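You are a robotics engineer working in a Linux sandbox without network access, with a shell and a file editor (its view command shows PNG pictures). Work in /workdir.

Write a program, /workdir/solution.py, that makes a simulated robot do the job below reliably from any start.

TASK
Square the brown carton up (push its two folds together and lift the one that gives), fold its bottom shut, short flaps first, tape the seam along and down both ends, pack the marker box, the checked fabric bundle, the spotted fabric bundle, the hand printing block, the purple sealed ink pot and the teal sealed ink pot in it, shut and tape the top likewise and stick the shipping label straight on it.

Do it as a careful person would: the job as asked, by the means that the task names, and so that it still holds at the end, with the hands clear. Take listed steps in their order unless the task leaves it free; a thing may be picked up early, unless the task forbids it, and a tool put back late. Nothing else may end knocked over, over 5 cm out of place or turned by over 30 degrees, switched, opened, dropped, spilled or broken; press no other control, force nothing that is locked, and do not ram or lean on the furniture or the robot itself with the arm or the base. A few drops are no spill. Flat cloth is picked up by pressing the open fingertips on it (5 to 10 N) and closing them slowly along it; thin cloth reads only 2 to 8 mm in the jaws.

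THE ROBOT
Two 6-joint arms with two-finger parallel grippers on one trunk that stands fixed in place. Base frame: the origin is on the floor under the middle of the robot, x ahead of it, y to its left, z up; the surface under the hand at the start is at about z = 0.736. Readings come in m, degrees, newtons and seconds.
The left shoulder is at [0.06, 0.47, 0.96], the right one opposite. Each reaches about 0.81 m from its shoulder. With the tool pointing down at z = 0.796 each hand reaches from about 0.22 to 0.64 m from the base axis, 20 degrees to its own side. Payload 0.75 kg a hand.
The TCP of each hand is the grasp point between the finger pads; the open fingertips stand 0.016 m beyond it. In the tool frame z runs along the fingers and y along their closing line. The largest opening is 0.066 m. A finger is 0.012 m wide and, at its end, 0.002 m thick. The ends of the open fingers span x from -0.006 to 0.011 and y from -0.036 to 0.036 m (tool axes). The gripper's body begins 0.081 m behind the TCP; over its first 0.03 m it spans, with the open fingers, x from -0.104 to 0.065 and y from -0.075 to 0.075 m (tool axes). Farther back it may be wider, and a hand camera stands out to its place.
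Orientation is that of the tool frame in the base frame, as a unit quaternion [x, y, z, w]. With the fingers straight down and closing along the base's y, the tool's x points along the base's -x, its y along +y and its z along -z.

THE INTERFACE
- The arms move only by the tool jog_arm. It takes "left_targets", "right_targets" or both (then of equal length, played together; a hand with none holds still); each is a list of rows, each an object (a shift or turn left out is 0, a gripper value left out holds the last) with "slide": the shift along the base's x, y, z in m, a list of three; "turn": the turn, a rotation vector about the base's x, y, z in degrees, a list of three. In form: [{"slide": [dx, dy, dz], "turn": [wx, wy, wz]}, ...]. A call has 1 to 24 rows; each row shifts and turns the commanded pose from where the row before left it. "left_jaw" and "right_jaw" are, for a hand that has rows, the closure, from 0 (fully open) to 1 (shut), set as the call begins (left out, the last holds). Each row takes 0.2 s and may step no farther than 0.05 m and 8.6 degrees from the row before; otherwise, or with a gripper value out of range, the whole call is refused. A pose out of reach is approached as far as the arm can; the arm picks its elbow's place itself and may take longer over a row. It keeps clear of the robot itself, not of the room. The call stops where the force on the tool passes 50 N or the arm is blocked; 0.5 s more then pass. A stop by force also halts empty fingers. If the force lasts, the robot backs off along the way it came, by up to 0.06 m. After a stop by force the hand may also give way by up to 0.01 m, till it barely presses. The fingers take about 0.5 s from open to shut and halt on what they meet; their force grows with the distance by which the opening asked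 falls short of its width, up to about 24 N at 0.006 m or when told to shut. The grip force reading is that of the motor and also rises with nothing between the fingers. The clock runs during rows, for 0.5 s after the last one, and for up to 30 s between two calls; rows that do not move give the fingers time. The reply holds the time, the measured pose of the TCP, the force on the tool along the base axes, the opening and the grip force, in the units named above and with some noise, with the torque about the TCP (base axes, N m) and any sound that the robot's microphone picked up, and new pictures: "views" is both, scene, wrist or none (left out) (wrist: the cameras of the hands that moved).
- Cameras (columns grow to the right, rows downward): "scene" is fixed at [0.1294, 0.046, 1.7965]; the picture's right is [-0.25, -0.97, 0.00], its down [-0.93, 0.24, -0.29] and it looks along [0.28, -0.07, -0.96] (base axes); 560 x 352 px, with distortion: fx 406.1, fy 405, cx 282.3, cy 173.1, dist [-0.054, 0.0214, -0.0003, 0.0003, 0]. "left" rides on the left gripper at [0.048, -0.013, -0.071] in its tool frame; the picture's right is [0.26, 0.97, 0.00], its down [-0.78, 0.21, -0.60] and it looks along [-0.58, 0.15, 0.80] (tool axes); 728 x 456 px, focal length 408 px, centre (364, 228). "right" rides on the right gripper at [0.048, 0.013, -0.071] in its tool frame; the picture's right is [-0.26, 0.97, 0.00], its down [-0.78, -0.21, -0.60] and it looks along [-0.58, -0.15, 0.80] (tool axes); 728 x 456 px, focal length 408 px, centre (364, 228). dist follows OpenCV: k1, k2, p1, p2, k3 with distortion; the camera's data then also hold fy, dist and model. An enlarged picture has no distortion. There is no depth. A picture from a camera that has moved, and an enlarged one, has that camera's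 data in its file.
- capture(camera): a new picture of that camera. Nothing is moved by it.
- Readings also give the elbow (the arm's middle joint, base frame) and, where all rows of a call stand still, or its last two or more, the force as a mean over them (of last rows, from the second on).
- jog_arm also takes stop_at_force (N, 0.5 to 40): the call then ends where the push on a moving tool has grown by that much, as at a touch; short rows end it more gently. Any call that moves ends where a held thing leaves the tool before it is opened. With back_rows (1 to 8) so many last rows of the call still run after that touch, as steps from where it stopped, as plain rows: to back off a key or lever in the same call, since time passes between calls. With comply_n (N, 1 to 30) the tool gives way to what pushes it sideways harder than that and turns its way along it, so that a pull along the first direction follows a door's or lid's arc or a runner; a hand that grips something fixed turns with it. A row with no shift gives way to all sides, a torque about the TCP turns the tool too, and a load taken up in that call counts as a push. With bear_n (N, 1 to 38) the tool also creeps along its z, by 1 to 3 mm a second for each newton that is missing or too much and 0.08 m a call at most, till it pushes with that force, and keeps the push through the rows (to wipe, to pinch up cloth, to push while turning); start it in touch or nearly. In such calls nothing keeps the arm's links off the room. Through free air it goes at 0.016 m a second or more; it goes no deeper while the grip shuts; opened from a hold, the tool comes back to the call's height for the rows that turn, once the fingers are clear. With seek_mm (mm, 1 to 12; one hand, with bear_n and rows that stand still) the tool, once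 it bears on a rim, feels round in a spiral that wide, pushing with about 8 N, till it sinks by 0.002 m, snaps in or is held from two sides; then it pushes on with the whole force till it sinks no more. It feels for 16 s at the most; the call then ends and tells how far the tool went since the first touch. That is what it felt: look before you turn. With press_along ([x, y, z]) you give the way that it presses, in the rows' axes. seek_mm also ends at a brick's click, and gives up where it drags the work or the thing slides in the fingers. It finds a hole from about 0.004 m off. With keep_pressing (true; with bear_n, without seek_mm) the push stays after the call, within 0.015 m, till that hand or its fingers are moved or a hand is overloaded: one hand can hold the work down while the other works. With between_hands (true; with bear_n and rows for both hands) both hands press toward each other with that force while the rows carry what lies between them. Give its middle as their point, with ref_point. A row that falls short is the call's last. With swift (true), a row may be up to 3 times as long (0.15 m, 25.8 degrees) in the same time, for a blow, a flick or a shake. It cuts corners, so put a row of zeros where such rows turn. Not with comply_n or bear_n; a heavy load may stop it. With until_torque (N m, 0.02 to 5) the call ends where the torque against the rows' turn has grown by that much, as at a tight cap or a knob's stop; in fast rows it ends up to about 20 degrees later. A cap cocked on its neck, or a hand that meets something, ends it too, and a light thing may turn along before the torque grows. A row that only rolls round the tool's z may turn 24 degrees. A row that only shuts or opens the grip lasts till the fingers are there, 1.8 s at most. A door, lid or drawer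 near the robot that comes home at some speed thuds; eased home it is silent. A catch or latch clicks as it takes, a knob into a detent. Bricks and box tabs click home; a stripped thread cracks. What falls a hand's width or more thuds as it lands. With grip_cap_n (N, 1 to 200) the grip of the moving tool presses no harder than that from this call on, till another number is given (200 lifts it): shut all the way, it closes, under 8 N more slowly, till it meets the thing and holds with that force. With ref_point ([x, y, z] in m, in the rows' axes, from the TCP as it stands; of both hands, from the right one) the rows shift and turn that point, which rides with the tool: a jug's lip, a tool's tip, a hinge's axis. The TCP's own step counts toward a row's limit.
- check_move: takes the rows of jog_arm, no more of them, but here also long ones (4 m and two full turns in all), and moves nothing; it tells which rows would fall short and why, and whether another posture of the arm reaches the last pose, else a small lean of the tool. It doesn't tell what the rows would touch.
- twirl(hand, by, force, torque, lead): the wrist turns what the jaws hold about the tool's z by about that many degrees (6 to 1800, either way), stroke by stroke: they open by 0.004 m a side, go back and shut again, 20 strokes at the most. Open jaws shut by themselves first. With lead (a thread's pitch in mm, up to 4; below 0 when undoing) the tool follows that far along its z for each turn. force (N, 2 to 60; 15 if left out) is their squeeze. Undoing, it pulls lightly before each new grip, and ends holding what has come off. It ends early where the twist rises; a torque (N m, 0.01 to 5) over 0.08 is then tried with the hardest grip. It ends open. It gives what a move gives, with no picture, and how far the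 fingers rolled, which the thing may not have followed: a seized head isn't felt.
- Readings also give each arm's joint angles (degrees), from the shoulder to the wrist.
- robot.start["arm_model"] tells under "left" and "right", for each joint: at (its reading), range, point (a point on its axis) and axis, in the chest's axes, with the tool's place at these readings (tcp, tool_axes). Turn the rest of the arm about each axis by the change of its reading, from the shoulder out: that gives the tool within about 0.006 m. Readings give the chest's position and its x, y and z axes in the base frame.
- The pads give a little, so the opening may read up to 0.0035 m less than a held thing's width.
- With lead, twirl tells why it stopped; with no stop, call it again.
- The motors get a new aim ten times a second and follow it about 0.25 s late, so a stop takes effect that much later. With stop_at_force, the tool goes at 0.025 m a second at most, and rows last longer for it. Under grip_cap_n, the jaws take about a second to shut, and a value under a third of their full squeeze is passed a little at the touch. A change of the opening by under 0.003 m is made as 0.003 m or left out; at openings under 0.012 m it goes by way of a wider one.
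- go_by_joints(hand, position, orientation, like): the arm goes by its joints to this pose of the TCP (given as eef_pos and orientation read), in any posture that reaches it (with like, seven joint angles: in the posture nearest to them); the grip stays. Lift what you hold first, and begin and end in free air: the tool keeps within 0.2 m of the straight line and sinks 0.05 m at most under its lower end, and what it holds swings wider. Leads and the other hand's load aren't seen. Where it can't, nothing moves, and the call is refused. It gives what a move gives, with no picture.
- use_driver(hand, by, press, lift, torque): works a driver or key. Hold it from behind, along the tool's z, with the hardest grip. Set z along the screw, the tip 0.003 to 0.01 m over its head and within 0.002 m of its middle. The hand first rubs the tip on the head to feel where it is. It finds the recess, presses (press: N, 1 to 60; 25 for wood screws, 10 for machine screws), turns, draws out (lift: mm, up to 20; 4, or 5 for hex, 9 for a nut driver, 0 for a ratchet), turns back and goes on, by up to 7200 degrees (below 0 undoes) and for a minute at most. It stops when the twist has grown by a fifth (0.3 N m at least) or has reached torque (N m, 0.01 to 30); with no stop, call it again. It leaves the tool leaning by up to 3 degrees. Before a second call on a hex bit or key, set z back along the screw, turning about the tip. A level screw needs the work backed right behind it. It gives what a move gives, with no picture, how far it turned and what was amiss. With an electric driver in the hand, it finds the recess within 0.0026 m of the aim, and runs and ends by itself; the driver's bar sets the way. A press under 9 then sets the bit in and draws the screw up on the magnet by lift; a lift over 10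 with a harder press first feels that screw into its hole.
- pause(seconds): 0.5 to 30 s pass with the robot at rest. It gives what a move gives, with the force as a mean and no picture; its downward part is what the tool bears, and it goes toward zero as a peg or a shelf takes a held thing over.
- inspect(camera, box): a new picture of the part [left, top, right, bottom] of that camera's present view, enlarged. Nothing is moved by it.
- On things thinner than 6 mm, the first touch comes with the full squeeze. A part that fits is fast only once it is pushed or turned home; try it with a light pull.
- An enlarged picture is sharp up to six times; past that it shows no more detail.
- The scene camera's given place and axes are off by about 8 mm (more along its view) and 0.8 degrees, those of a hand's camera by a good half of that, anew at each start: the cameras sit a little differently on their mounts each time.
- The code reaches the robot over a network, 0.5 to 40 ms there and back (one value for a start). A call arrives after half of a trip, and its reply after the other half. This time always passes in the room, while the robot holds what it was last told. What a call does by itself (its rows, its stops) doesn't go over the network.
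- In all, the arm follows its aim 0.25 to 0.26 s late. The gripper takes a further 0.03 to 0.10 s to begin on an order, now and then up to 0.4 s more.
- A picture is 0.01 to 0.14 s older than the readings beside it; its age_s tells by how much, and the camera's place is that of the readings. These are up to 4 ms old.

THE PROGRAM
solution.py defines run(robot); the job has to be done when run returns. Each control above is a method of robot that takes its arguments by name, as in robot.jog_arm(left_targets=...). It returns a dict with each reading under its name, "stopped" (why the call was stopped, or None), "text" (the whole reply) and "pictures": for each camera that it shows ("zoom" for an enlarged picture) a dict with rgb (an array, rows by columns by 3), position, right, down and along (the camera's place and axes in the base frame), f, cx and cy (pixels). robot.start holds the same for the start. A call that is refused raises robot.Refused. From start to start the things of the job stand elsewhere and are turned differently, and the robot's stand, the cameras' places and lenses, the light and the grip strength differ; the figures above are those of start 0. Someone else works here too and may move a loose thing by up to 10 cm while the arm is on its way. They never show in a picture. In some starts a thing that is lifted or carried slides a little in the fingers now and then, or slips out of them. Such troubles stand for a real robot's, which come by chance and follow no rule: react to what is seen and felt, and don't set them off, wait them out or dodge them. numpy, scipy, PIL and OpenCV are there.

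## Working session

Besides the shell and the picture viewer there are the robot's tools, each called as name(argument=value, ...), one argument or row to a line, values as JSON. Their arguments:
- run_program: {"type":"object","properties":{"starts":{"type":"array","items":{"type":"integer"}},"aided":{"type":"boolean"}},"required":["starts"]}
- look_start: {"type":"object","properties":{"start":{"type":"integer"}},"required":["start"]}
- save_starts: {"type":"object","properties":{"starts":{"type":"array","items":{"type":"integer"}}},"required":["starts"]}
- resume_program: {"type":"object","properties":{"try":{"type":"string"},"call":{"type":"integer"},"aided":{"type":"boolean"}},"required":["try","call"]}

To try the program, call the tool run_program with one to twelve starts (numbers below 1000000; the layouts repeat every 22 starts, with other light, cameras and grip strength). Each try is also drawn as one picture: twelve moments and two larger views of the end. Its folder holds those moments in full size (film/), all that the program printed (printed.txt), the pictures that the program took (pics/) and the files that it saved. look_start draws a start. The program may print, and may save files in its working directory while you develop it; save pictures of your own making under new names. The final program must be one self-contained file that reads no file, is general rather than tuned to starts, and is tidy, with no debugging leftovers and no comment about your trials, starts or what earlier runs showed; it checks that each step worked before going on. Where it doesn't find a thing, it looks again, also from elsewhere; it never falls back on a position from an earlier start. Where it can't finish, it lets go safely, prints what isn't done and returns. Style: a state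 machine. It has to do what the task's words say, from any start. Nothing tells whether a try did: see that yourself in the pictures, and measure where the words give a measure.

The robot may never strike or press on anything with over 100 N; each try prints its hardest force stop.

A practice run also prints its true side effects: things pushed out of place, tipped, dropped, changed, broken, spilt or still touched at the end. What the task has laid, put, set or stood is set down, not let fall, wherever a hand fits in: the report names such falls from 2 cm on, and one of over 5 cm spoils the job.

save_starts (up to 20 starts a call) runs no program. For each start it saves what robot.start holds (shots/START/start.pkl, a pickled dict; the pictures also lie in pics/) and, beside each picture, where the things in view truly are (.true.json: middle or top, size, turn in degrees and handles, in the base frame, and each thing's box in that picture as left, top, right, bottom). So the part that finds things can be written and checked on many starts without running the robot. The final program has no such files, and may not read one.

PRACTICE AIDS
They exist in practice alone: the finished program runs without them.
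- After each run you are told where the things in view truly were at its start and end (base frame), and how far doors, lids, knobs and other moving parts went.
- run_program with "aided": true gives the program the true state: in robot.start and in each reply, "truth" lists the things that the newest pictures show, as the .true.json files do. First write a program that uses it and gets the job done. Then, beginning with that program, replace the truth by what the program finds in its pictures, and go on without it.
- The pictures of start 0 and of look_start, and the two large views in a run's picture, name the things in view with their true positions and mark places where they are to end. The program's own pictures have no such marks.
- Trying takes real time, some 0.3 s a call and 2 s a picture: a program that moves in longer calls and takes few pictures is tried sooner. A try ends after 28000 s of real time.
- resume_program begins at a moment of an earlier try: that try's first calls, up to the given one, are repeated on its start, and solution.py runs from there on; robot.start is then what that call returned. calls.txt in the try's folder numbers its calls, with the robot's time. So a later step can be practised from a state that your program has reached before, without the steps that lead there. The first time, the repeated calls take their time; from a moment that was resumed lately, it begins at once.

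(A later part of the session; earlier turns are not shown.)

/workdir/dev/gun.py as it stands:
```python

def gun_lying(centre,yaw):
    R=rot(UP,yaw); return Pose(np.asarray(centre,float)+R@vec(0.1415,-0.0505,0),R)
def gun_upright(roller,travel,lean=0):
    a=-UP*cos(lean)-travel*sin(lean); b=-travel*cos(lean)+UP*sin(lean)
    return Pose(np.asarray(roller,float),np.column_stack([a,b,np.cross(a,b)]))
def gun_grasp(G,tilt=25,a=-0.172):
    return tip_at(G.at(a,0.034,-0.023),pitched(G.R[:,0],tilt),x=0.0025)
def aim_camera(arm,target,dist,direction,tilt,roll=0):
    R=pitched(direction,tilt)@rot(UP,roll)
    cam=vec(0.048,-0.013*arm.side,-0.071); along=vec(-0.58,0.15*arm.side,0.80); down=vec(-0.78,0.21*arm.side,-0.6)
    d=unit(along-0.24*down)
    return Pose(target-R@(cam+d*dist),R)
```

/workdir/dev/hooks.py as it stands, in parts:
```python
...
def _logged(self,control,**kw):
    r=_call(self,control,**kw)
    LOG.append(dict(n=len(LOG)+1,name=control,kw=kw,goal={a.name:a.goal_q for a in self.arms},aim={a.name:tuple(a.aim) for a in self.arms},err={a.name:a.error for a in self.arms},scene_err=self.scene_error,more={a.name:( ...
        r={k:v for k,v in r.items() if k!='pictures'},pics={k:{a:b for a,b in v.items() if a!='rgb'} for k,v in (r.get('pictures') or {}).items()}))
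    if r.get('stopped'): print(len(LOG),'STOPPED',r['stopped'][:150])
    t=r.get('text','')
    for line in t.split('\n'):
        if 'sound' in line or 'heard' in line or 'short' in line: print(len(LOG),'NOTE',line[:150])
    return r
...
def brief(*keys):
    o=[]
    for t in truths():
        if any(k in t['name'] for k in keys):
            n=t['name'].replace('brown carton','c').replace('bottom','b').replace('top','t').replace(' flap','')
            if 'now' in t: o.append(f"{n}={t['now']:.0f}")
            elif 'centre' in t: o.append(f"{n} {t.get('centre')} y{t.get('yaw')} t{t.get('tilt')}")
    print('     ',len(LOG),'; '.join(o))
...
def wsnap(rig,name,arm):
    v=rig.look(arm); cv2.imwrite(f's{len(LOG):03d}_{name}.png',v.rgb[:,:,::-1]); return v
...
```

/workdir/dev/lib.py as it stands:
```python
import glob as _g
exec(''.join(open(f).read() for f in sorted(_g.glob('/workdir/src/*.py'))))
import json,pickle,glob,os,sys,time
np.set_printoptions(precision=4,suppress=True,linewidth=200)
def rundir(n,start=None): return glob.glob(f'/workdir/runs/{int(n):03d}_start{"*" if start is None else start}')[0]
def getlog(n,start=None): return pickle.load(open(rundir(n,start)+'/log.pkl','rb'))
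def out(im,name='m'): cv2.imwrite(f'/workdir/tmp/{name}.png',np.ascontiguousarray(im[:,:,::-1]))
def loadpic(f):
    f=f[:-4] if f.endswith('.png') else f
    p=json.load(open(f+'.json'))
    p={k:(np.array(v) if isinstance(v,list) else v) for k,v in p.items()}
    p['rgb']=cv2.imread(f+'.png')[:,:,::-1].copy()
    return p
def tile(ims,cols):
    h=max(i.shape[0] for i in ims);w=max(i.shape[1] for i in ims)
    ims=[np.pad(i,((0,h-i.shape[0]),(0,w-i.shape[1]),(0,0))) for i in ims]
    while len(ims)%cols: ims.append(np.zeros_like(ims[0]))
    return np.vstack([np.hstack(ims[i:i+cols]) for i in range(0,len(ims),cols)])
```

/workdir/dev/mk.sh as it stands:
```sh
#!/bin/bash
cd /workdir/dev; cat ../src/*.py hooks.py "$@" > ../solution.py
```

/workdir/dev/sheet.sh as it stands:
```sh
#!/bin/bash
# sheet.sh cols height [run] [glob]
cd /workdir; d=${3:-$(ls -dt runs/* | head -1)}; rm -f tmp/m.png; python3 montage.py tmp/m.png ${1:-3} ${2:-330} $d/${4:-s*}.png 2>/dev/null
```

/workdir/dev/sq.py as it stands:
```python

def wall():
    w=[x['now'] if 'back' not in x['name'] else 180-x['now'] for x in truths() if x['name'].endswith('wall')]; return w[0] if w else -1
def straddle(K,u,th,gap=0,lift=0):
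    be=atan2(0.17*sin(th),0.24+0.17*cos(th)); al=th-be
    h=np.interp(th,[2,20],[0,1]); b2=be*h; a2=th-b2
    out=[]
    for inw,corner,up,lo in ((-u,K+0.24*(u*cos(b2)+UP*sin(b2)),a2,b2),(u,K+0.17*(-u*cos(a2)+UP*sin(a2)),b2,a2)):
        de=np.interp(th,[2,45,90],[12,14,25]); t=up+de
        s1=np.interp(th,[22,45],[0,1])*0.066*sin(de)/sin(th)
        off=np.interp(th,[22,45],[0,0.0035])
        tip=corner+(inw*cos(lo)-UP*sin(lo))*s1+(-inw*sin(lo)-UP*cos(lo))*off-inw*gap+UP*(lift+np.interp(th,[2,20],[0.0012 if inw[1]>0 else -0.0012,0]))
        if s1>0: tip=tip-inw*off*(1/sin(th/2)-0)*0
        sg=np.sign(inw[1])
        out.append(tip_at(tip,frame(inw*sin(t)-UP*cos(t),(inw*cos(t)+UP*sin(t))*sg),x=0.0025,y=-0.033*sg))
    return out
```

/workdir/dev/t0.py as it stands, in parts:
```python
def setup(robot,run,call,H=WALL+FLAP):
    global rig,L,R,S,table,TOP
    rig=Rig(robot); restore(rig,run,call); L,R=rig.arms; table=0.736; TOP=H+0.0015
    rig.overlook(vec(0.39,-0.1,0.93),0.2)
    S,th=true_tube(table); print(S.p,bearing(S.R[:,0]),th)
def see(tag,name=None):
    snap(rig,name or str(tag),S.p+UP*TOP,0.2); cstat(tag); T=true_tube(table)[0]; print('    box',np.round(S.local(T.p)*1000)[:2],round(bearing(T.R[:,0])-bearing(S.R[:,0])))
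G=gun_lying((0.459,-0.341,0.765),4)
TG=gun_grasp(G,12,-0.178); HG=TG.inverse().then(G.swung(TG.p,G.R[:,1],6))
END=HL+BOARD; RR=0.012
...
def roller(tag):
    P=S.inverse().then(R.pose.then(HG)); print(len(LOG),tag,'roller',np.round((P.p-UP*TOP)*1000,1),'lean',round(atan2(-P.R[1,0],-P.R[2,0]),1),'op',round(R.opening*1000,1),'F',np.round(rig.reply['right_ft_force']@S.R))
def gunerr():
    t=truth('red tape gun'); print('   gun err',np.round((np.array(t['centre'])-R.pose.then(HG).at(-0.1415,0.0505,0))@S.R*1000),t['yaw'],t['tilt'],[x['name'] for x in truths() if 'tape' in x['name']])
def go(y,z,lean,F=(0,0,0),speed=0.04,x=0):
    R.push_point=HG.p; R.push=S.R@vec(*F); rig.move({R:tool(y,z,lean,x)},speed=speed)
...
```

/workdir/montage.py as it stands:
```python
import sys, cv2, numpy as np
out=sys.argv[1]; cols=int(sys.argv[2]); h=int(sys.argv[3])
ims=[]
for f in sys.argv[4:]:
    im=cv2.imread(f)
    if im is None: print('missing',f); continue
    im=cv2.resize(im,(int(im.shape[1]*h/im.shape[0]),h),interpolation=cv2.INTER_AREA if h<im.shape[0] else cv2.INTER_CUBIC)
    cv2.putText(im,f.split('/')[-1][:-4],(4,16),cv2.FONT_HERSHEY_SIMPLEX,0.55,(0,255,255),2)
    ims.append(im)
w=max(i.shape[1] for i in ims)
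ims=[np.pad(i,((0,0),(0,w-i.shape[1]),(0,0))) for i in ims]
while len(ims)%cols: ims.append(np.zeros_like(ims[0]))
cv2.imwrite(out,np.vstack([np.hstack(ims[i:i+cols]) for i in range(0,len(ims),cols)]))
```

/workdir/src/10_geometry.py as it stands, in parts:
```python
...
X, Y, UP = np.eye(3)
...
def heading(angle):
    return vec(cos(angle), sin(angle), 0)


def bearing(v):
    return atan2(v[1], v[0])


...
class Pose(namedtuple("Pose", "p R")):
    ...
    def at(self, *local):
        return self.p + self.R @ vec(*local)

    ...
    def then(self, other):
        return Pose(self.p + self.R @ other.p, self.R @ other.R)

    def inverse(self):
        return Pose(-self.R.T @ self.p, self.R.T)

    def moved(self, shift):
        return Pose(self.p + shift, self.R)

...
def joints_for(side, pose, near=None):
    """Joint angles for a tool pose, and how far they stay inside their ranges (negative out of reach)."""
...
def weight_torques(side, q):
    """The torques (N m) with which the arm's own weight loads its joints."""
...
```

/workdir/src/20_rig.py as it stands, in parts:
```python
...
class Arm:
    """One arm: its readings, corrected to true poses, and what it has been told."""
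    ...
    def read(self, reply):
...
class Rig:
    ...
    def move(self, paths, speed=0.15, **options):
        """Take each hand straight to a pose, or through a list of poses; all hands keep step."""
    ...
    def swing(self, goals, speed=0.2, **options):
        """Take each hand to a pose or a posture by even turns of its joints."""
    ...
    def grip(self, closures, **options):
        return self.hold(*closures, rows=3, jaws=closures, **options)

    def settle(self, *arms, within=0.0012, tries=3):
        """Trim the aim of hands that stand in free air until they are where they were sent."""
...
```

View /workdir/tmp/m.png

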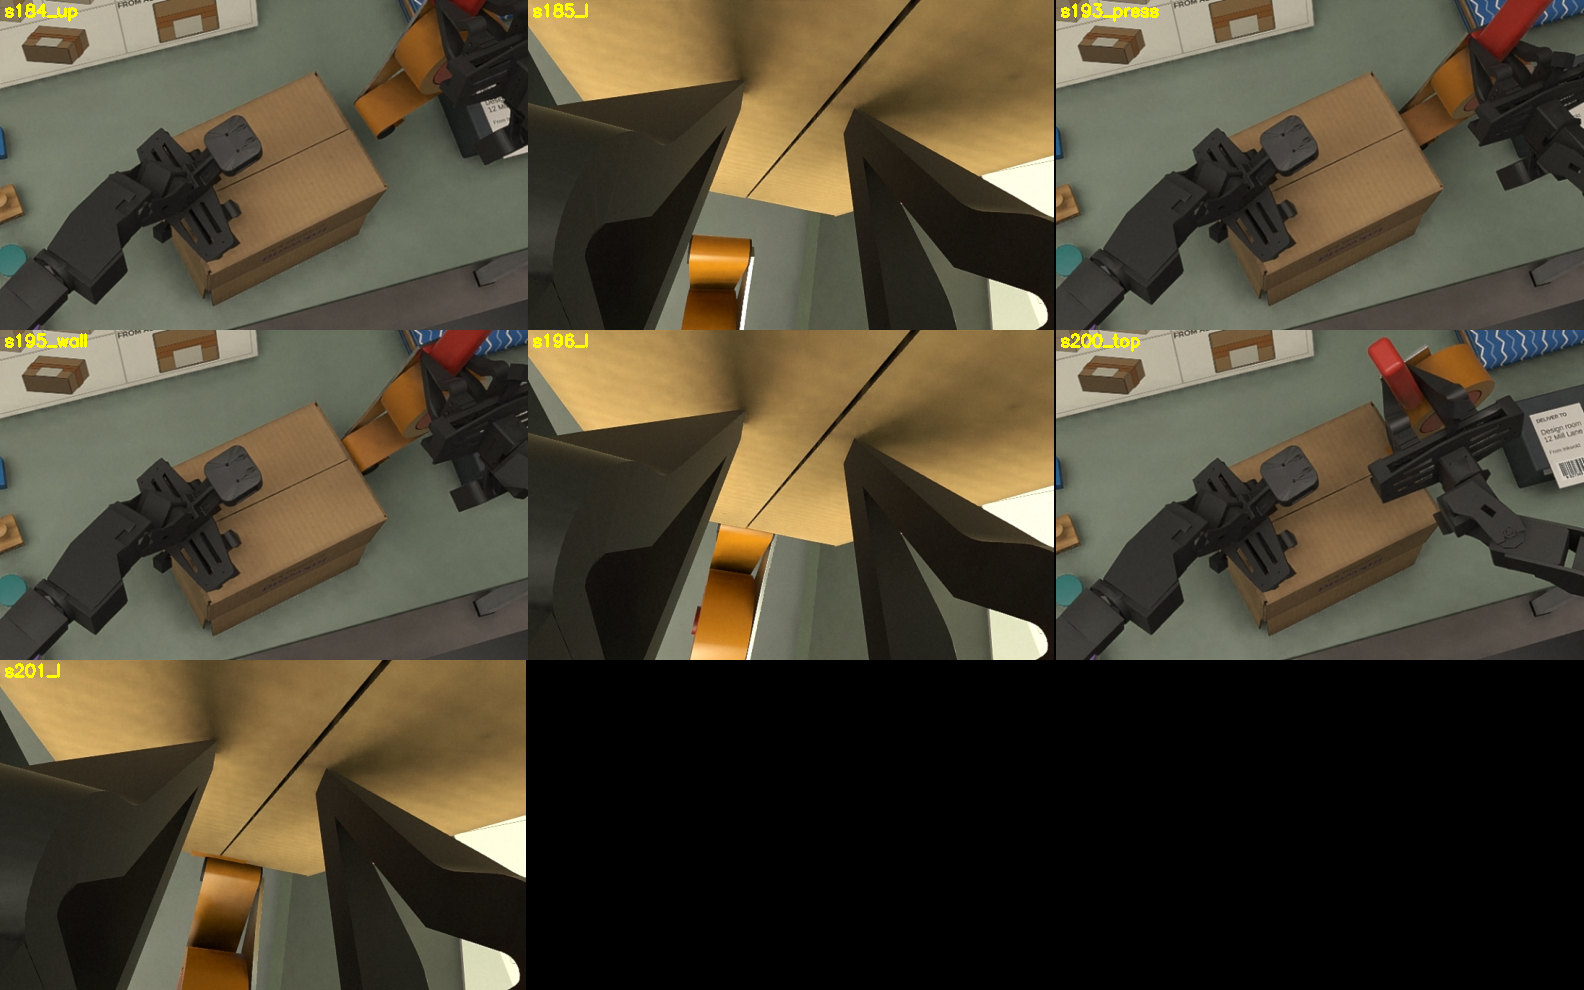

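```bash
cd /workdir; ls runs/054_start0/film; python3 -c "
import cv2
im=cv2.imread('runs/054_start0/film.png'); print(im.shape)"; grep -n "" runs/054_start0/calls.txt | tail -12 | cut -c1-200; cd dev; python3 -c "
exec(open('lib.py').read())
l=getlog(54); print(l[198]['r']['text']); print([k for k in l[198]['r']])"
```

```text
00_207s.png
01_207s.png
02_208s.png
03_208s.png
04_220s.png
05_220s.png
06_232s.png
07_232s.png
08_245s.png
09_245s.png
10_248s.png
11_248s.png
(1000, 1280, 3)
190:190 239.4 s jog_arm
191:191 240.1 s jog_arm
192:192 240.8 s jog_arm
193:193 240.8 s inspect
194:194 242.4 s jog_arm
195:195 242.4 s inspect
196:196 242.4 s capture
197:197 243.6 s jog_arm
198:198 245.1 s jog_arm
199:199 248.0 s jog_arm
200:200 248.0 s inspect
201:201 248.0 s capture
clock: 248.0
left_eef_pos: [0.386, -0.0504, 0.9476]
left_orientation: [0.564, 0.765, -0.194, 0.241]
left_ft_force: [2.9, -4.0, 17.4]
left_ft_torque: [-0.09, 0.13, 0.05]
left_opening: 0.036
left_grip_force: 0.1
left_joint angles: [54.0, 32.6, 0.0, 71.2, 18.0, 43.5, -28.3]
left_elbow: [0.185, 0.2991, 1.1809]
right_eef_pos: [0.4363, -0.1907, 1.1046]
right_orientation: [0.785, 0.103, 0.611, -0.013]
right_ft_force: [-2.3, -13.3, -0.3]
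right_ft_torque: [-0.92, -0.26, 0.38]
right_opening: 0.0258
right_grip_force: 24.3
right_joint angles: [53.4, -5.3, 0.0, 116.6, -91.1, 42.9, -80.6]
right_elbow: [0.0788, -0.445, 1.2641]
right joints allow a turn about the tool's z of: [250.0, -100.0]
chest position: [-0.0002, -0.0001, 0.96]
chest axes: [[1.0, 0.0, 0.0002], [0.0, 1.0, 0.0], [-0.0002, 0.0, 1.0]]
heard: rip
['stopped', 'text', 'clock', 'left_eef_pos', 'left_orientation', 'left_ft_force', 'left_ft_torque', 'left_opening', 'left_grip_force', 'left_joint angles', 'left_elbow', 'right_eef_pos', 'right_orientation', 'right_ft_force', 'right_ft_torque', 'right_opening', 'right_grip_force', 'right_joint angles', 'right_elbow', "right joints allow a turn about the tool's z of", 'chest position', 'chest axes', 'heard', 'truth']
```

View /workdir/runs/054_start0/film.png

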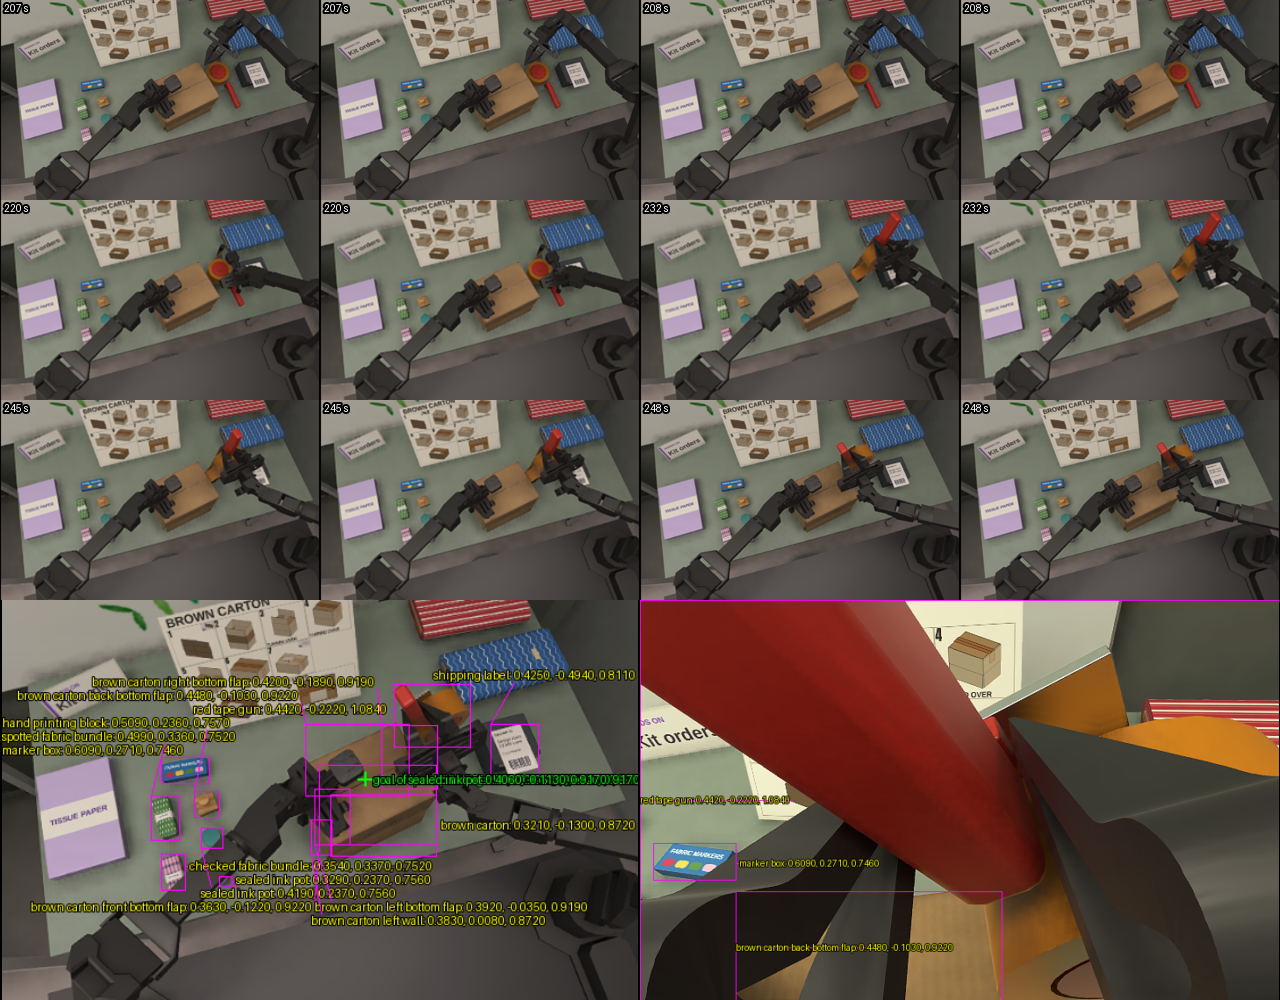

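```bash
cd /workdir/dev; python3 - <<'EOF'
s=open('t0.py').read()
s=s.replace("""'F',np.round(rig.reply['right_ft_force']@S.R))""","""'F',np.round(rig.reply['right_ft_force']@S.R),'roll Nm %.2f'%roll_torque(),rig.reply.get('heard',''))""")
s+='''def roll_torque():
    qa=joints_for(-1,R.aim,R.read_q)[0]; load=weight_torques(-1,R.q); d=qa-R.read_q+Arm.SAG[0]+Arm.SAG[1]*load
    return np.radians(d[5])*9.5
'''
s=s.replace("G.R[:,1],6))","G.R[:,1],1))")
open('t0.py','w').write(s)
s=open('hooks.py').read()
s=s.replace("if 'sound' in line or 'heard' in line or 'short' in line","if ('heard' in line and 'rip' not in line) or 'short' in line")
open('hooks.py','w').write(s)
EOF
cat > t2.py <<'EOF'

def main(robot):
    setup(robot,54,190)
    Y0=-END-RR
    go(Y0-0.01,-0.045,0); rig.settle(R); roller('near')
    for d in (-0.003,0.003,0.009,0.015,0.021): go(Y0+d,-0.045,0); roller(f'in {d}')
    for z in (-0.035,-0.025,-0.015): go(Y0+0.021,z,0); roller(f'up {z}')
    go(Y0,-0.005,0); roller('free')
    for z in (0.01,0.025): go(Y0,z,0); roller(f'up {z}')
    see('up'); wsnap(rig,'l',L); gunerr()
    go(Y0,0.025,-25); roller('lean')
    for y in (-0.12,-0.1,-0.08,-0.06): go(y,0.025,-25); roller(f'y {y}')
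    see('top'); wsnap(rig,'l',L); gunerr()
    go(-0.06,0.012,-25,(0,0,-5)); roller('down'); wsnap(rig,'l',L); wsnap(rig,'r',R)
EOF
./mk.sh sq.py b0.py f0.py gun.py t0.py t2.py
```

```text
(no output)
```

resume_program(
  try="054_start0",
  call=190,
  aided=true,
)

```text
start 0: the program crashed; ended at 252 s after 18 calls; force stops 0; side effects: kit carton back bottom is still touched; kit carton front bottom is still touched; kit gun is still touched; picture: runs/055_start0/film.png
truly, at the start (base frame, m): brown carton middle [0.433, 0.046, 0.738], turned -90.0 degrees; marker box middle [0.609, 0.271, 0.746], turned -94.0 degrees; brown carton inside top [0.388, 0.047, 0.824], turned -90.0 degrees; checked fabric bundle middle [0.354, 0.337, 0.752], turned -85.0 degrees; spotted fabric bundle middle [0.499, 0.336, 0.752], turned -85.0 degrees; hand printing block middle [0.509, 0.236, 0.757], turned -82.0 degrees; sealed ink pot middle [0.329, 0.237, 0.756], turned -70.0 degrees; sealed ink pot middle [0.419, 0.237, 0.756], turned -70.0 degrees; shipping label middle [0.425, -0.494, 0.811], turned -90.0 degrees; brown carton back bottom flap middle [0.338, -0.123, 0.747], turned to 0.0 degrees (shut 90.0, open 0.0); brown carton front bottom flap middle [0.339, 0.047, 0.738], turned to 0.0 degrees (shut 90.0, open 0.0); brown carton left bottom flap middle [0.343, 0.082, 0.744], turned to 0.0 degrees (shut 90.0, open 0.0); brown carton back wall middle [0.432, -0.123, 0.747], turned to 178.0 degrees (shut 90.0, open 0.0); tissue paper pack middle [0.555, 0.531, 0.751], turned -88.0 degrees; brown carton left wall middle [0.433, 0.082, 0.744], turned to 2.0 degrees (shut 90.0, open 0.0); brown carton back top flap middle [0.526, -0.124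, 0.747], turned to 0.0 degrees (shut 90.0, open 0.0)
truly, at the end (base frame, m): brown carton middle [0.321, -0.13, 0.872], turned -79.0 degrees; marker box middle [0.609, 0.271, 0.746], turned -94.0 degrees; brown carton inside top [0.406, -0.113, 0.917], turned -79.0 degrees; checked fabric bundle middle [0.354, 0.337, 0.752], turned -85.0 degrees; spotted fabric bundle middle [0.499, 0.336, 0.752], turned -85.0 degrees; hand printing block middle [0.509, 0.236, 0.757], turned -82.0 degrees; sealed ink pot middle [0.329, 0.237, 0.756], turned -70.0 degrees; sealed ink pot middle [0.419, 0.237, 0.756], turned -70.0 degrees; shipping label middle [0.425, -0.494, 0.811], turned -90.0 degrees; brown carton left bottom flap middle [0.392, -0.035, 0.919], turned to 90.0 degrees (shut 90.0, open 0.0); red tape gun middle [0.448, -0.294, 1.092], turned -26.0 degrees; brown carton front bottom flap middle [0.363, -0.122, 0.922], turned to 90.3 degrees (shut 90.0, open 0.0); brown carton back bottom flap middle [0.448, -0.103, 0.922], turned to 90.3 degrees (shut 90.0, open 0.0); brown carton left wall middle [0.383, 0.008, 0.872], turned to 90.8 degrees (shut 90.0, open 0.0); brown carton back wall middle [0.491, -0.094, 0.872], turned to 89.2 degrees (shut 90.0, open 0.0); brown carton right bottom flap middle [0.42, -0.189, 0.919], turned to 90.0 degrees (shut 90.0, open 0.0)
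truly, parts that move: brown carton back bottom flap turns from 90 (shut) to 0 (open) degrees: 0 at the start, 0 to 90.3 on the way, 90.3 at the end; brown carton front bottom flap turns from 90 (shut) to 0 (open) degrees: 0 at the start, 0 to 90.3 on the way, 90.3 at the end; brown carton left bottom flap turns from 90 (shut) to 0 (open) degrees: 0 at the start, 0 to 90 on the way, 90 at the end; brown carton back wall turns from 90 (shut) to 0 (open) degrees: 178 at the start, 89.2 to 178 on the way, 89.2 at the end; brown carton left wall turns from 90 (shut) to 0 (open) degrees: 2 at the start, 2 to 90.8 on the way, 90.8 at the end; brown carton back top flap turns from 90 (shut) to 0 (open) degrees: 0 at the start, 0 to 0 on the way, 0 at the end; brown carton right bottom flap turns from 90 (shut) to 0 (open) degrees: 90 at the start, 90 to 90 on the way, 90 at the end; brown carton left top flap turns from 90 (shut) to 0 (open) degrees: -1.3 at the start, -1.3 to -1.3 on the way, -1.3 at the end
[ 0.4059 -0.1123  0.736 ] 11.0 90.8
195 near roller [  -0.8 -146.5  -45.2] lean 0.0 op 21.9 F [-8. -4. -4.] roll Nm 0.09 
196 in -0.003 roller [  -1.6 -138.6  -45.8] lean 0.2 op 21.9 F [-8. -6. -4.] roll Nm -0.03 
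197 in 0.003 roller [  -0.7 -134.7  -45.4] lean 0.4 op 21.9 F [-7. -6. -6.] roll Nm 0.02 
198 in 0.009 roller [   0.8 -135.   -45.8] lean 1.6 op 21.9 F [-7. -7. -3.] roll Nm 0.22 
199 in 0.015 roller [   1.6 -135.3  -46.8] lean 2.6 op 21.9 F [-7. -8. -4.] roll Nm 0.36 
200 in 0.021 roller [   2.6 -134.1  -47.5] lean 3.3 op 21.9 F [-7. -9. -4.] roll Nm 0.39 
201 up -0.035 roller [   1.7 -133.6  -39.9] lean 3.4 op 21.9 F [  2.  -2. -13.] roll Nm 0.55 
202 up -0.025 roller [   1.7 -133.6  -30.1] lean 3.4 op 21.9 F [  2.  -2. -12.] roll Nm 0.55 rip
203 up -0.015 roller [   1.3 -131.8  -20.1] lean 3.5 op 21.9 F [  2.  -0. -11.] roll Nm 0.40 
204 free roller [  -0.7 -133.9   -6.7] lean 0.1 op 21.9 F [10.  7. -5.] roll Nm -0.01 
205 up 0.01 roller [   0.6 -135.4    8.6] lean -0.0 op 21.9 F [ 2.  2. -8.] roll Nm -0.15 
206 up 0.025 roller [  -0.7 -135.9   22.2] lean 0.1 op 21.9 F [ 3.  2. -9.] roll Nm -0.08 
207 up th 90.8 [0.321, -0.13, 0.872] -79.0 90 lb=90 fb=90 bb=90 rb=90
    box [0. 0.] 0
   gun err [ 6. -0.  4.] -26.0 91 ['red tape gun']
Traceback (most recent call last):
  File "solution.py", line 661, in run
    try: main(robot)
         ~~~~^^^^^^^
  File "solution.py", line 798, in main
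    go(Y0,0.025,-25); roller('lean')
    ~~^^^^^^^^^^^^^^
  File "solution.py", line 781, in go
    R.push_point=HG.p; R.push=S.R@vec(*F); rig.move({R:tool(y,z,lean,x)},speed=speed)
                                           ~~~~~~~~^^^^^^^^^^^^^^^^^^^^^^^^^^^^^^^^^^
  File "solution.py", line 402, in move
    raise Trouble(f"the {arm.name} hand cannot reach {np.round(pose.p, 2)}")
<run_path>.Trouble: the right hand cannot reach [ 0.46 -0.35  1.1 ]
```

```bash
cd /workdir/dev; ./sheet.sh 3 330
```

```text
(no output)
```

View /workdir/tmp/m.png

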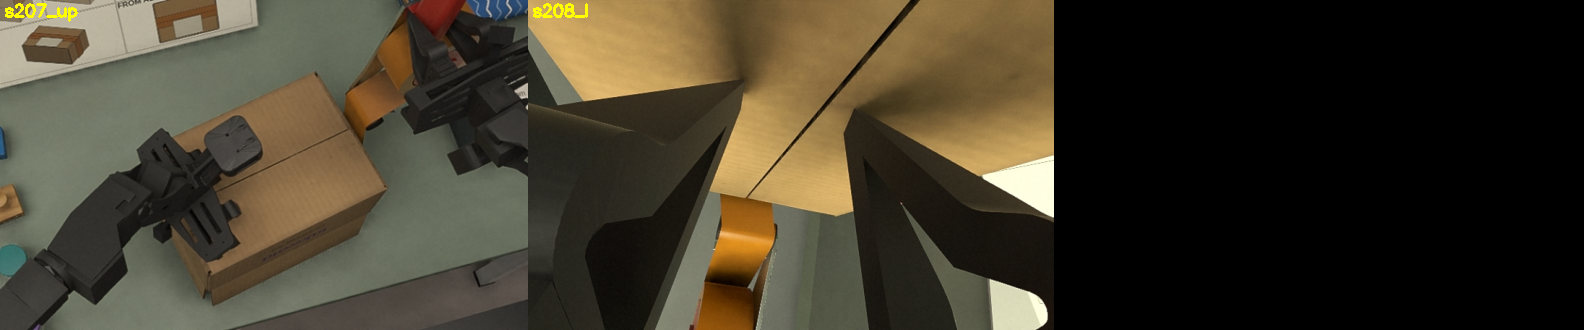

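```bash
cd /workdir/dev; cat > t2.py <<'EOF'

def main(robot):
    setup(robot,55,208)
    for y in (-0.125,-0.11,-0.095,-0.08): go(y,0.022,0); roller(f'y {y}')
    wsnap(rig,'l',L); gunerr()
    go(-0.06,0.02,-15); roller('lean'); wsnap(rig,'l',L)
    go(-0.05,0.012,-15,(0,0,-4)); roller('down'); wsnap(rig,'l',L)
    for y in (-0.03,-0.01,0.01): go(y,0.012,-15,(0,0,-4)); roller(f'y {y}')
    see('top'); wsnap(rig,'l',L); wsnap(rig,'r',R); gunerr()
EOF
./mk.sh sq.py b0.py f0.py gun.py t0.py t2.py
```

```text
(no output)
```

resume_program(
  try="055_start0",
  call=208,
  aided=true,
)

```text
start 0: the program ran to its end; ended at 264 s after 18 calls; force stops 0; side effects: kit carton back bottom is still touched; kit carton front bottom is still touched; kit gun is still touched; picture: runs/056_start0/film.png
truly, at the start (base frame, m): brown carton middle [0.433, 0.046, 0.738], turned -90.0 degrees; marker box middle [0.609, 0.271, 0.746], turned -94.0 degrees; brown carton inside top [0.388, 0.047, 0.824], turned -90.0 degrees; checked fabric bundle middle [0.354, 0.337, 0.752], turned -85.0 degrees; spotted fabric bundle middle [0.499, 0.336, 0.752], turned -85.0 degrees; hand printing block middle [0.509, 0.236, 0.757], turned -82.0 degrees; sealed ink pot middle [0.329, 0.237, 0.756], turned -70.0 degrees; sealed ink pot middle [0.419, 0.237, 0.756], turned -70.0 degrees; shipping label middle [0.425, -0.494, 0.811], turned -90.0 degrees; brown carton back bottom flap middle [0.338, -0.123, 0.747], turned to 0.0 degrees (shut 90.0, open 0.0); brown carton front bottom flap middle [0.339, 0.047, 0.738], turned to 0.0 degrees (shut 90.0, open 0.0); brown carton left bottom flap middle [0.343, 0.082, 0.744], turned to 0.0 degrees (shut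 90.0, open 0.0); brown carton back wall middle [0.432, -0.123, 0.747], turned to 178.0 degrees (shut 90.0, open 0.0); tissue paper pack middle [0.555, 0.531, 0.751], turned -88.0 degrees; brown carton left wall middle [0.433, 0.082, 0.744], turned to 2.0 degrees (shut 90.0, open 0.0); brown carton back top flap middle [0.526, -0.124, 0.747], turned to 0.0 degrees (shut 90.0, open 0.0)
truly, at the end (base frame, m): brown carton middle [0.321, -0.13, 0.872], turned -79.0 degrees; marker box middle [0.609, 0.271, 0.746], turned -94.0 degrees; brown carton inside top [0.406, -0.113, 0.917], turned -79.0 degrees; checked fabric bundle middle [0.354, 0.337, 0.752], turned -85.0 degrees; spotted fabric bundle middle [0.499, 0.336, 0.752], turned -85.0 degrees; hand printing block middle [0.509, 0.236, 0.757], turned -82.0 degrees; sealed ink pot middle [0.329, 0.237, 0.756], turned -70.0 degrees; sealed ink pot middle [0.419, 0.237, 0.756], turned -70.0 degrees; shipping label middle [0.425, -0.494, 0.811], turned -90.0 degrees; brown carton left bottom flap middle [0.391, -0.035, 0.919], turned to 90.0 degrees (shut 90.0, open 0.0); red tape gun middle [0.428, -0.187, 1.061], turned 97.0 degrees; brown carton front bottom flap middle [0.363, -0.122, 0.922], turned to 90.3 degrees (shut 90.0, open 0.0); brown carton back bottom flap middle [0.448, -0.103, 0.922], turned to 90.3 degrees (shut 90.0, open 0.0); brown carton left wall middle [0.383, 0.007, 0.872], turned to 90.7 degrees (shut 90.0, open 0.0); brown carton back wall middle [0.491, -0.095, 0.872], turned to 89.3 degrees (shut 90.0, open 0.0); brown carton left top flap middle [0.382, 0.008, 0.782], turned to -1.3 degrees (shut 90.0, open 0.0)
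truly, parts that move: brown carton back bottom flap turns from 90 (shut) to 0 (open) degrees: 0 at the start, 0 to 90.3 on the way, 90.3 at the end; brown carton front bottom flap turns from 90 (shut) to 0 (open) degrees: 0 at the start, 0 to 90.3 on the way, 90.3 at the end; brown carton left bottom flap turns from 90 (shut) to 0 (open) degrees: 0 at the start, 0 to 90 on the way, 90 at the end; brown carton back wall turns from 90 (shut) to 0 (open) degrees: 178 at the start, 89.2 to 178 on the way, 89.3 at the end; brown carton left wall turns from 90 (shut) to 0 (open) degrees: 2 at the start, 2 to 90.8 on the way, 90.7 at the end; brown carton back top flap turns from 90 (shut) to 0 (open) degrees: 0 at the start, 0 to 0 on the way, 0 at the end; brown carton right bottom flap turns from 90 (shut) to 0 (open) degrees: 90 at the start, 90 to 90 on the way, 90 at the end; brown carton left top flap turns from 90 (shut) to 0 (open) degrees: -1.3 at the start, -1.3 to -1.3 on the way, -1.3 at the end
[ 0.4059 -0.1123  0.736 ] 11.0 90.8
212 y -0.125 roller [  -0.3 -123.8   22.4] lean -0.3 op 21.9 F [-8. -6. -7.] roll Nm -0.09 
213 y -0.11 roller [  -1.3 -108.6   22.8] lean -0.3 op 21.9 F [-8. -6. -6.] roll Nm -0.13 
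214 y -0.095 roller [ -0.6 -94.8  22.4] lean -0.2 op 21.9 F [-7. -7. -7.] roll Nm -0.09 
215 y -0.08 roller [  0.2 -79.2  20.8] lean 0.2 op 21.9 F [-6. -7. -8.] roll Nm -0.15 
   gun err [ 6. -1.  5.] -22.0 91 ['red tape gun']
217 lean roller [ -0.5 -59.7  17.2] lean -14.6 op 21.9 F [ 9.  8. -4.] roll Nm 0.08 
219 down roller [  1.  -53.4   8.5] lean -14.0 op 21.9 F [-1. -1.  4.] roll Nm -0.32 snap, rip
221 y -0.03 roller [  0.2 -33.    8. ] lean -14.0 op 21.9 F [-7. -6. -2.] roll Nm -0.30 rip
222 y -0.01 roller [  0.2 -12.4   8.2] lean -14.1 op 21.9 F [-5. -7. -1.] roll Nm -0.32 rip
223 y 0.01 roller [0.9 7.  8.1] lean -14.0 op 21.9 F [-5. -8. -2.] roll Nm -0.30 rip
224 top th 90.7 [0.321, -0.13, 0.872] -79.0 90 lb=90 fb=90 bb=90 rb=90
    box [ 0. -0.] 0
   gun err [ 6. -1.  4.] 97.0 91 ['red tape gun']
```

```bash
cd /workdir/dev; ./sheet.sh 3 330
```

```text
(no output)
```

View /workdir/tmp/m.png

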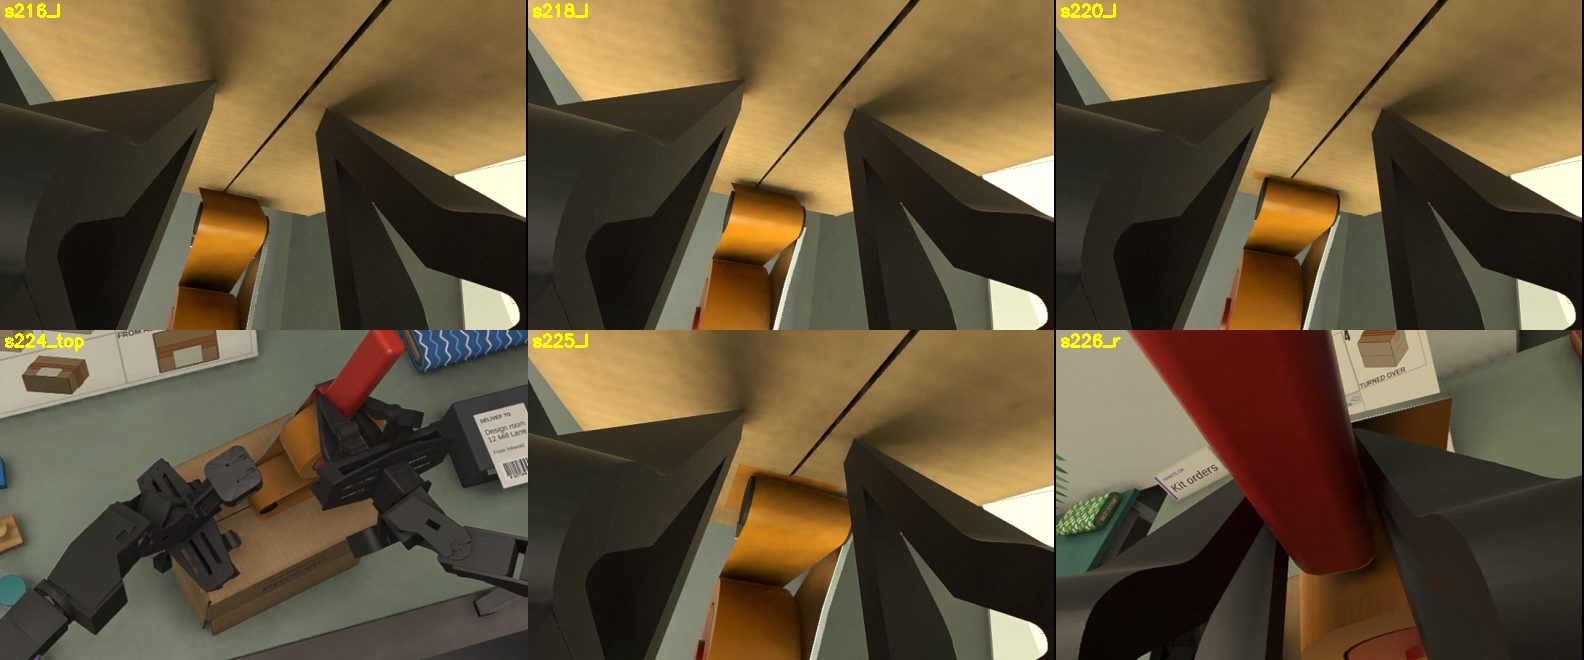

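```bash
cd /workdir/dev; cat >> t0.py <<'EOF'
def put_gun():
    T=G.then(HG.inverse())
    rig.swing({R:T.moved(UP*0.3)},speed=0.12); rig.move({R:T.moved(UP*0.03)}); rig.settle(R); rig.move({R:T},speed=0.03); rig.grip({R:0.35}); rig.move({R:T.moved(UP*0.2)})
def wall_look(name='wall'):
    P=aim_camera(R,S.at(0,-END,TOP-0.03),0.2,heading(bearing(S.R[:,1])-25),25); rig.swing({R:P},jaws={R:0}); wsnap(rig,name,R)
EOF
cat > t2.py <<'EOF'

def main(robot):
    setup(robot,56,226)
    for z in (0.02,0.035,0.05,0.07,0.09,0.12): go(0.0,z,-15); roller(f'z {z}')
    wsnap(rig,'l',L)
    go(-0.1,0.12,0,speed=0.1); roller('back'); wsnap(rig,'l',L)
    put_gun(); see('put'); brief('gun'); wall_look()
EOF
./mk.sh sq.py b0.py f0.py gun.py t0.py t2.py
```

```text
(no output)
```

resume_program(
  try="056_start0",
  call=226,
  aided=true,
)

```text
start 0: the program ran to its end; ended at 293 s after 24 calls; force stops 0; side effects: kit carton back bottom is still touched; kit carton front bottom is still touched; picture: runs/057_start0/film.png
truly, at the start (base frame, m): brown carton middle [0.433, 0.046, 0.738], turned -90.0 degrees; marker box middle [0.609, 0.271, 0.746], turned -94.0 degrees; brown carton inside top [0.388, 0.047, 0.824], turned -90.0 degrees; checked fabric bundle middle [0.354, 0.337, 0.752], turned -85.0 degrees; spotted fabric bundle middle [0.499, 0.336, 0.752], turned -85.0 degrees; hand printing block middle [0.509, 0.236, 0.757], turned -82.0 degrees; sealed ink pot middle [0.329, 0.237, 0.756], turned -70.0 degrees; sealed ink pot middle [0.419, 0.237, 0.756], turned -70.0 degrees; shipping label middle [0.425, -0.494, 0.811], turned -90.0 degrees; brown carton back bottom flap middle [0.338, -0.123, 0.747], turned to 0.0 degrees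 (shut 90.0, open 0.0); brown carton front bottom flap middle [0.339, 0.047, 0.738], turned to 0.0 degrees (shut 90.0, open 0.0); brown carton left bottom flap middle [0.343, 0.082, 0.744], turned to 0.0 degrees (shut 90.0, open 0.0); brown carton back wall middle [0.432, -0.123, 0.747], turned to 178.0 degrees (shut 90.0, open 0.0); tissue paper pack middle [0.555, 0.531, 0.751], turned -88.0 degrees; brown carton left wall middle [0.433, 0.082, 0.744], turned to 2.0 degrees (shut 90.0, open 0.0); brown carton back top flap middle [0.526, -0.124, 0.747], turned to 0.0 degrees (shut 90.0, open 0.0)
truly, at the end (base frame, m): brown carton middle [0.32, -0.13, 0.872], turned -79.0 degrees; marker box middle [0.609, 0.271, 0.746], turned -94.0 degrees; brown carton inside top [0.405, -0.113, 0.917], turned -79.0 degrees; checked fabric bundle middle [0.354, 0.337, 0.752], turned -85.0 degrees; spotted fabric bundle middle [0.499, 0.336, 0.752], turned -85.0 degrees; hand printing block middle [0.509, 0.236, 0.757], turned -82.0 degrees; sealed ink pot middle [0.329, 0.237, 0.756], turned -70.0 degrees; sealed ink pot middle [0.419, 0.237, 0.756], turned -70.0 degrees; shipping label middle [0.425, -0.494, 0.811], turned -90.0 degrees; brown carton left bottom flap middle [0.391, -0.035, 0.919], turned to 90.0 degrees (shut 90.0, open 0.0); brown carton front bottom flap middle [0.363, -0.122, 0.923], turned to 90.3 degrees (shut 90.0, open 0.0); brown carton back bottom flap middle [0.448, -0.103, 0.923], turned to 90.3 degrees (shut 90.0, open 0.0); brown carton left wall middle [0.382, 0.007, 0.872], turned to 90.7 degrees (shut 90.0, open 0.0); brown carton right bottom flap middle [0.42, -0.19, 0.919], turned to 90.0 degrees (shut 90.0, open 0.0); brown carton back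 wall middle [0.49, -0.095, 0.872], turned to 89.3 degrees (shut 90.0, open 0.0); brown carton right wall middle [0.429, -0.232, 0.872], turned to 90.7 degrees (shut 90.0, open 0.0)
truly, parts that move: brown carton back bottom flap turns from 90 (shut) to 0 (open) degrees: 0 at the start, 0 to 90.3 on the way, 90.3 at the end; brown carton front bottom flap turns from 90 (shut) to 0 (open) degrees: 0 at the start, 0 to 90.3 on the way, 90.3 at the end; brown carton left bottom flap turns from 90 (shut) to 0 (open) degrees: 0 at the start, 0 to 90 on the way, 90 at the end; brown carton back wall turns from 90 (shut) to 0 (open) degrees: 178 at the start, 89.3 to 178 on the way, 89.3 at the end; brown carton left wall turns from 90 (shut) to 0 (open) degrees: 2 at the start, 2 to 90.8 on the way, 90.7 at the end; brown carton back top flap turns from 90 (shut) to 0 (open) degrees: 0 at the start, 0 to 0 on the way, 0 at the end; brown carton right bottom flap turns from 90 (shut) to 0 (open) degrees: 90 at the start, 90 to 90 on the way, 90 at the end; brown carton left top flap turns from 90 (shut) to 0 (open) degrees: -1.3 at the start, -1.3 to -1.3 on the way, -1.3 at the end
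[ 0.406  -0.1124  0.736 ] 11.0 90.7
230 z 0.02 roller [-1.1  1.1 15.5] lean -14.4 op 21.9 F [ 9.  9. -4.] roll Nm -0.06 
231 z 0.035 roller [-1.2 -0.2 30.9] lean -14.2 op 21.9 F [  1.   3. -11.] roll Nm -0.05 
232 z 0.05 roller [-2.   0.7 45.4] lean -14.5 op 21.9 F [  2.   3. -10.] roll Nm -0.07 
233 z 0.07 roller [-1.6  0.8 65.8] lean -14.4 op 21.9 F [  2.   1. -11.] roll Nm -0.01 
234 z 0.09 roller [-0.3 -0.6 85.3] lean -14.3 op 21.9 F [  3.   1. -10.] roll Nm -0.05 
235 NOTE heard: snap
235 z 0.12 roller [  0.5   0.2 114.3] lean -14.4 op 21.9 F [  3.   1. -11.] roll Nm -0.17 snap
237 back roller [  0.5 -97.9 116.6] lean 0.1 op 21.9 F [ 9.  7. -1.] roll Nm -0.30 
248 put th 90.7 [0.32, -0.13, 0.872] -79.0 90 lb=90 fb=90 bb=90 rb=90
    box [-1.  0.] 0
      248
```

```bash
cd /workdir/dev; ./sheet.sh 2 400
```

```text
(no output)
```

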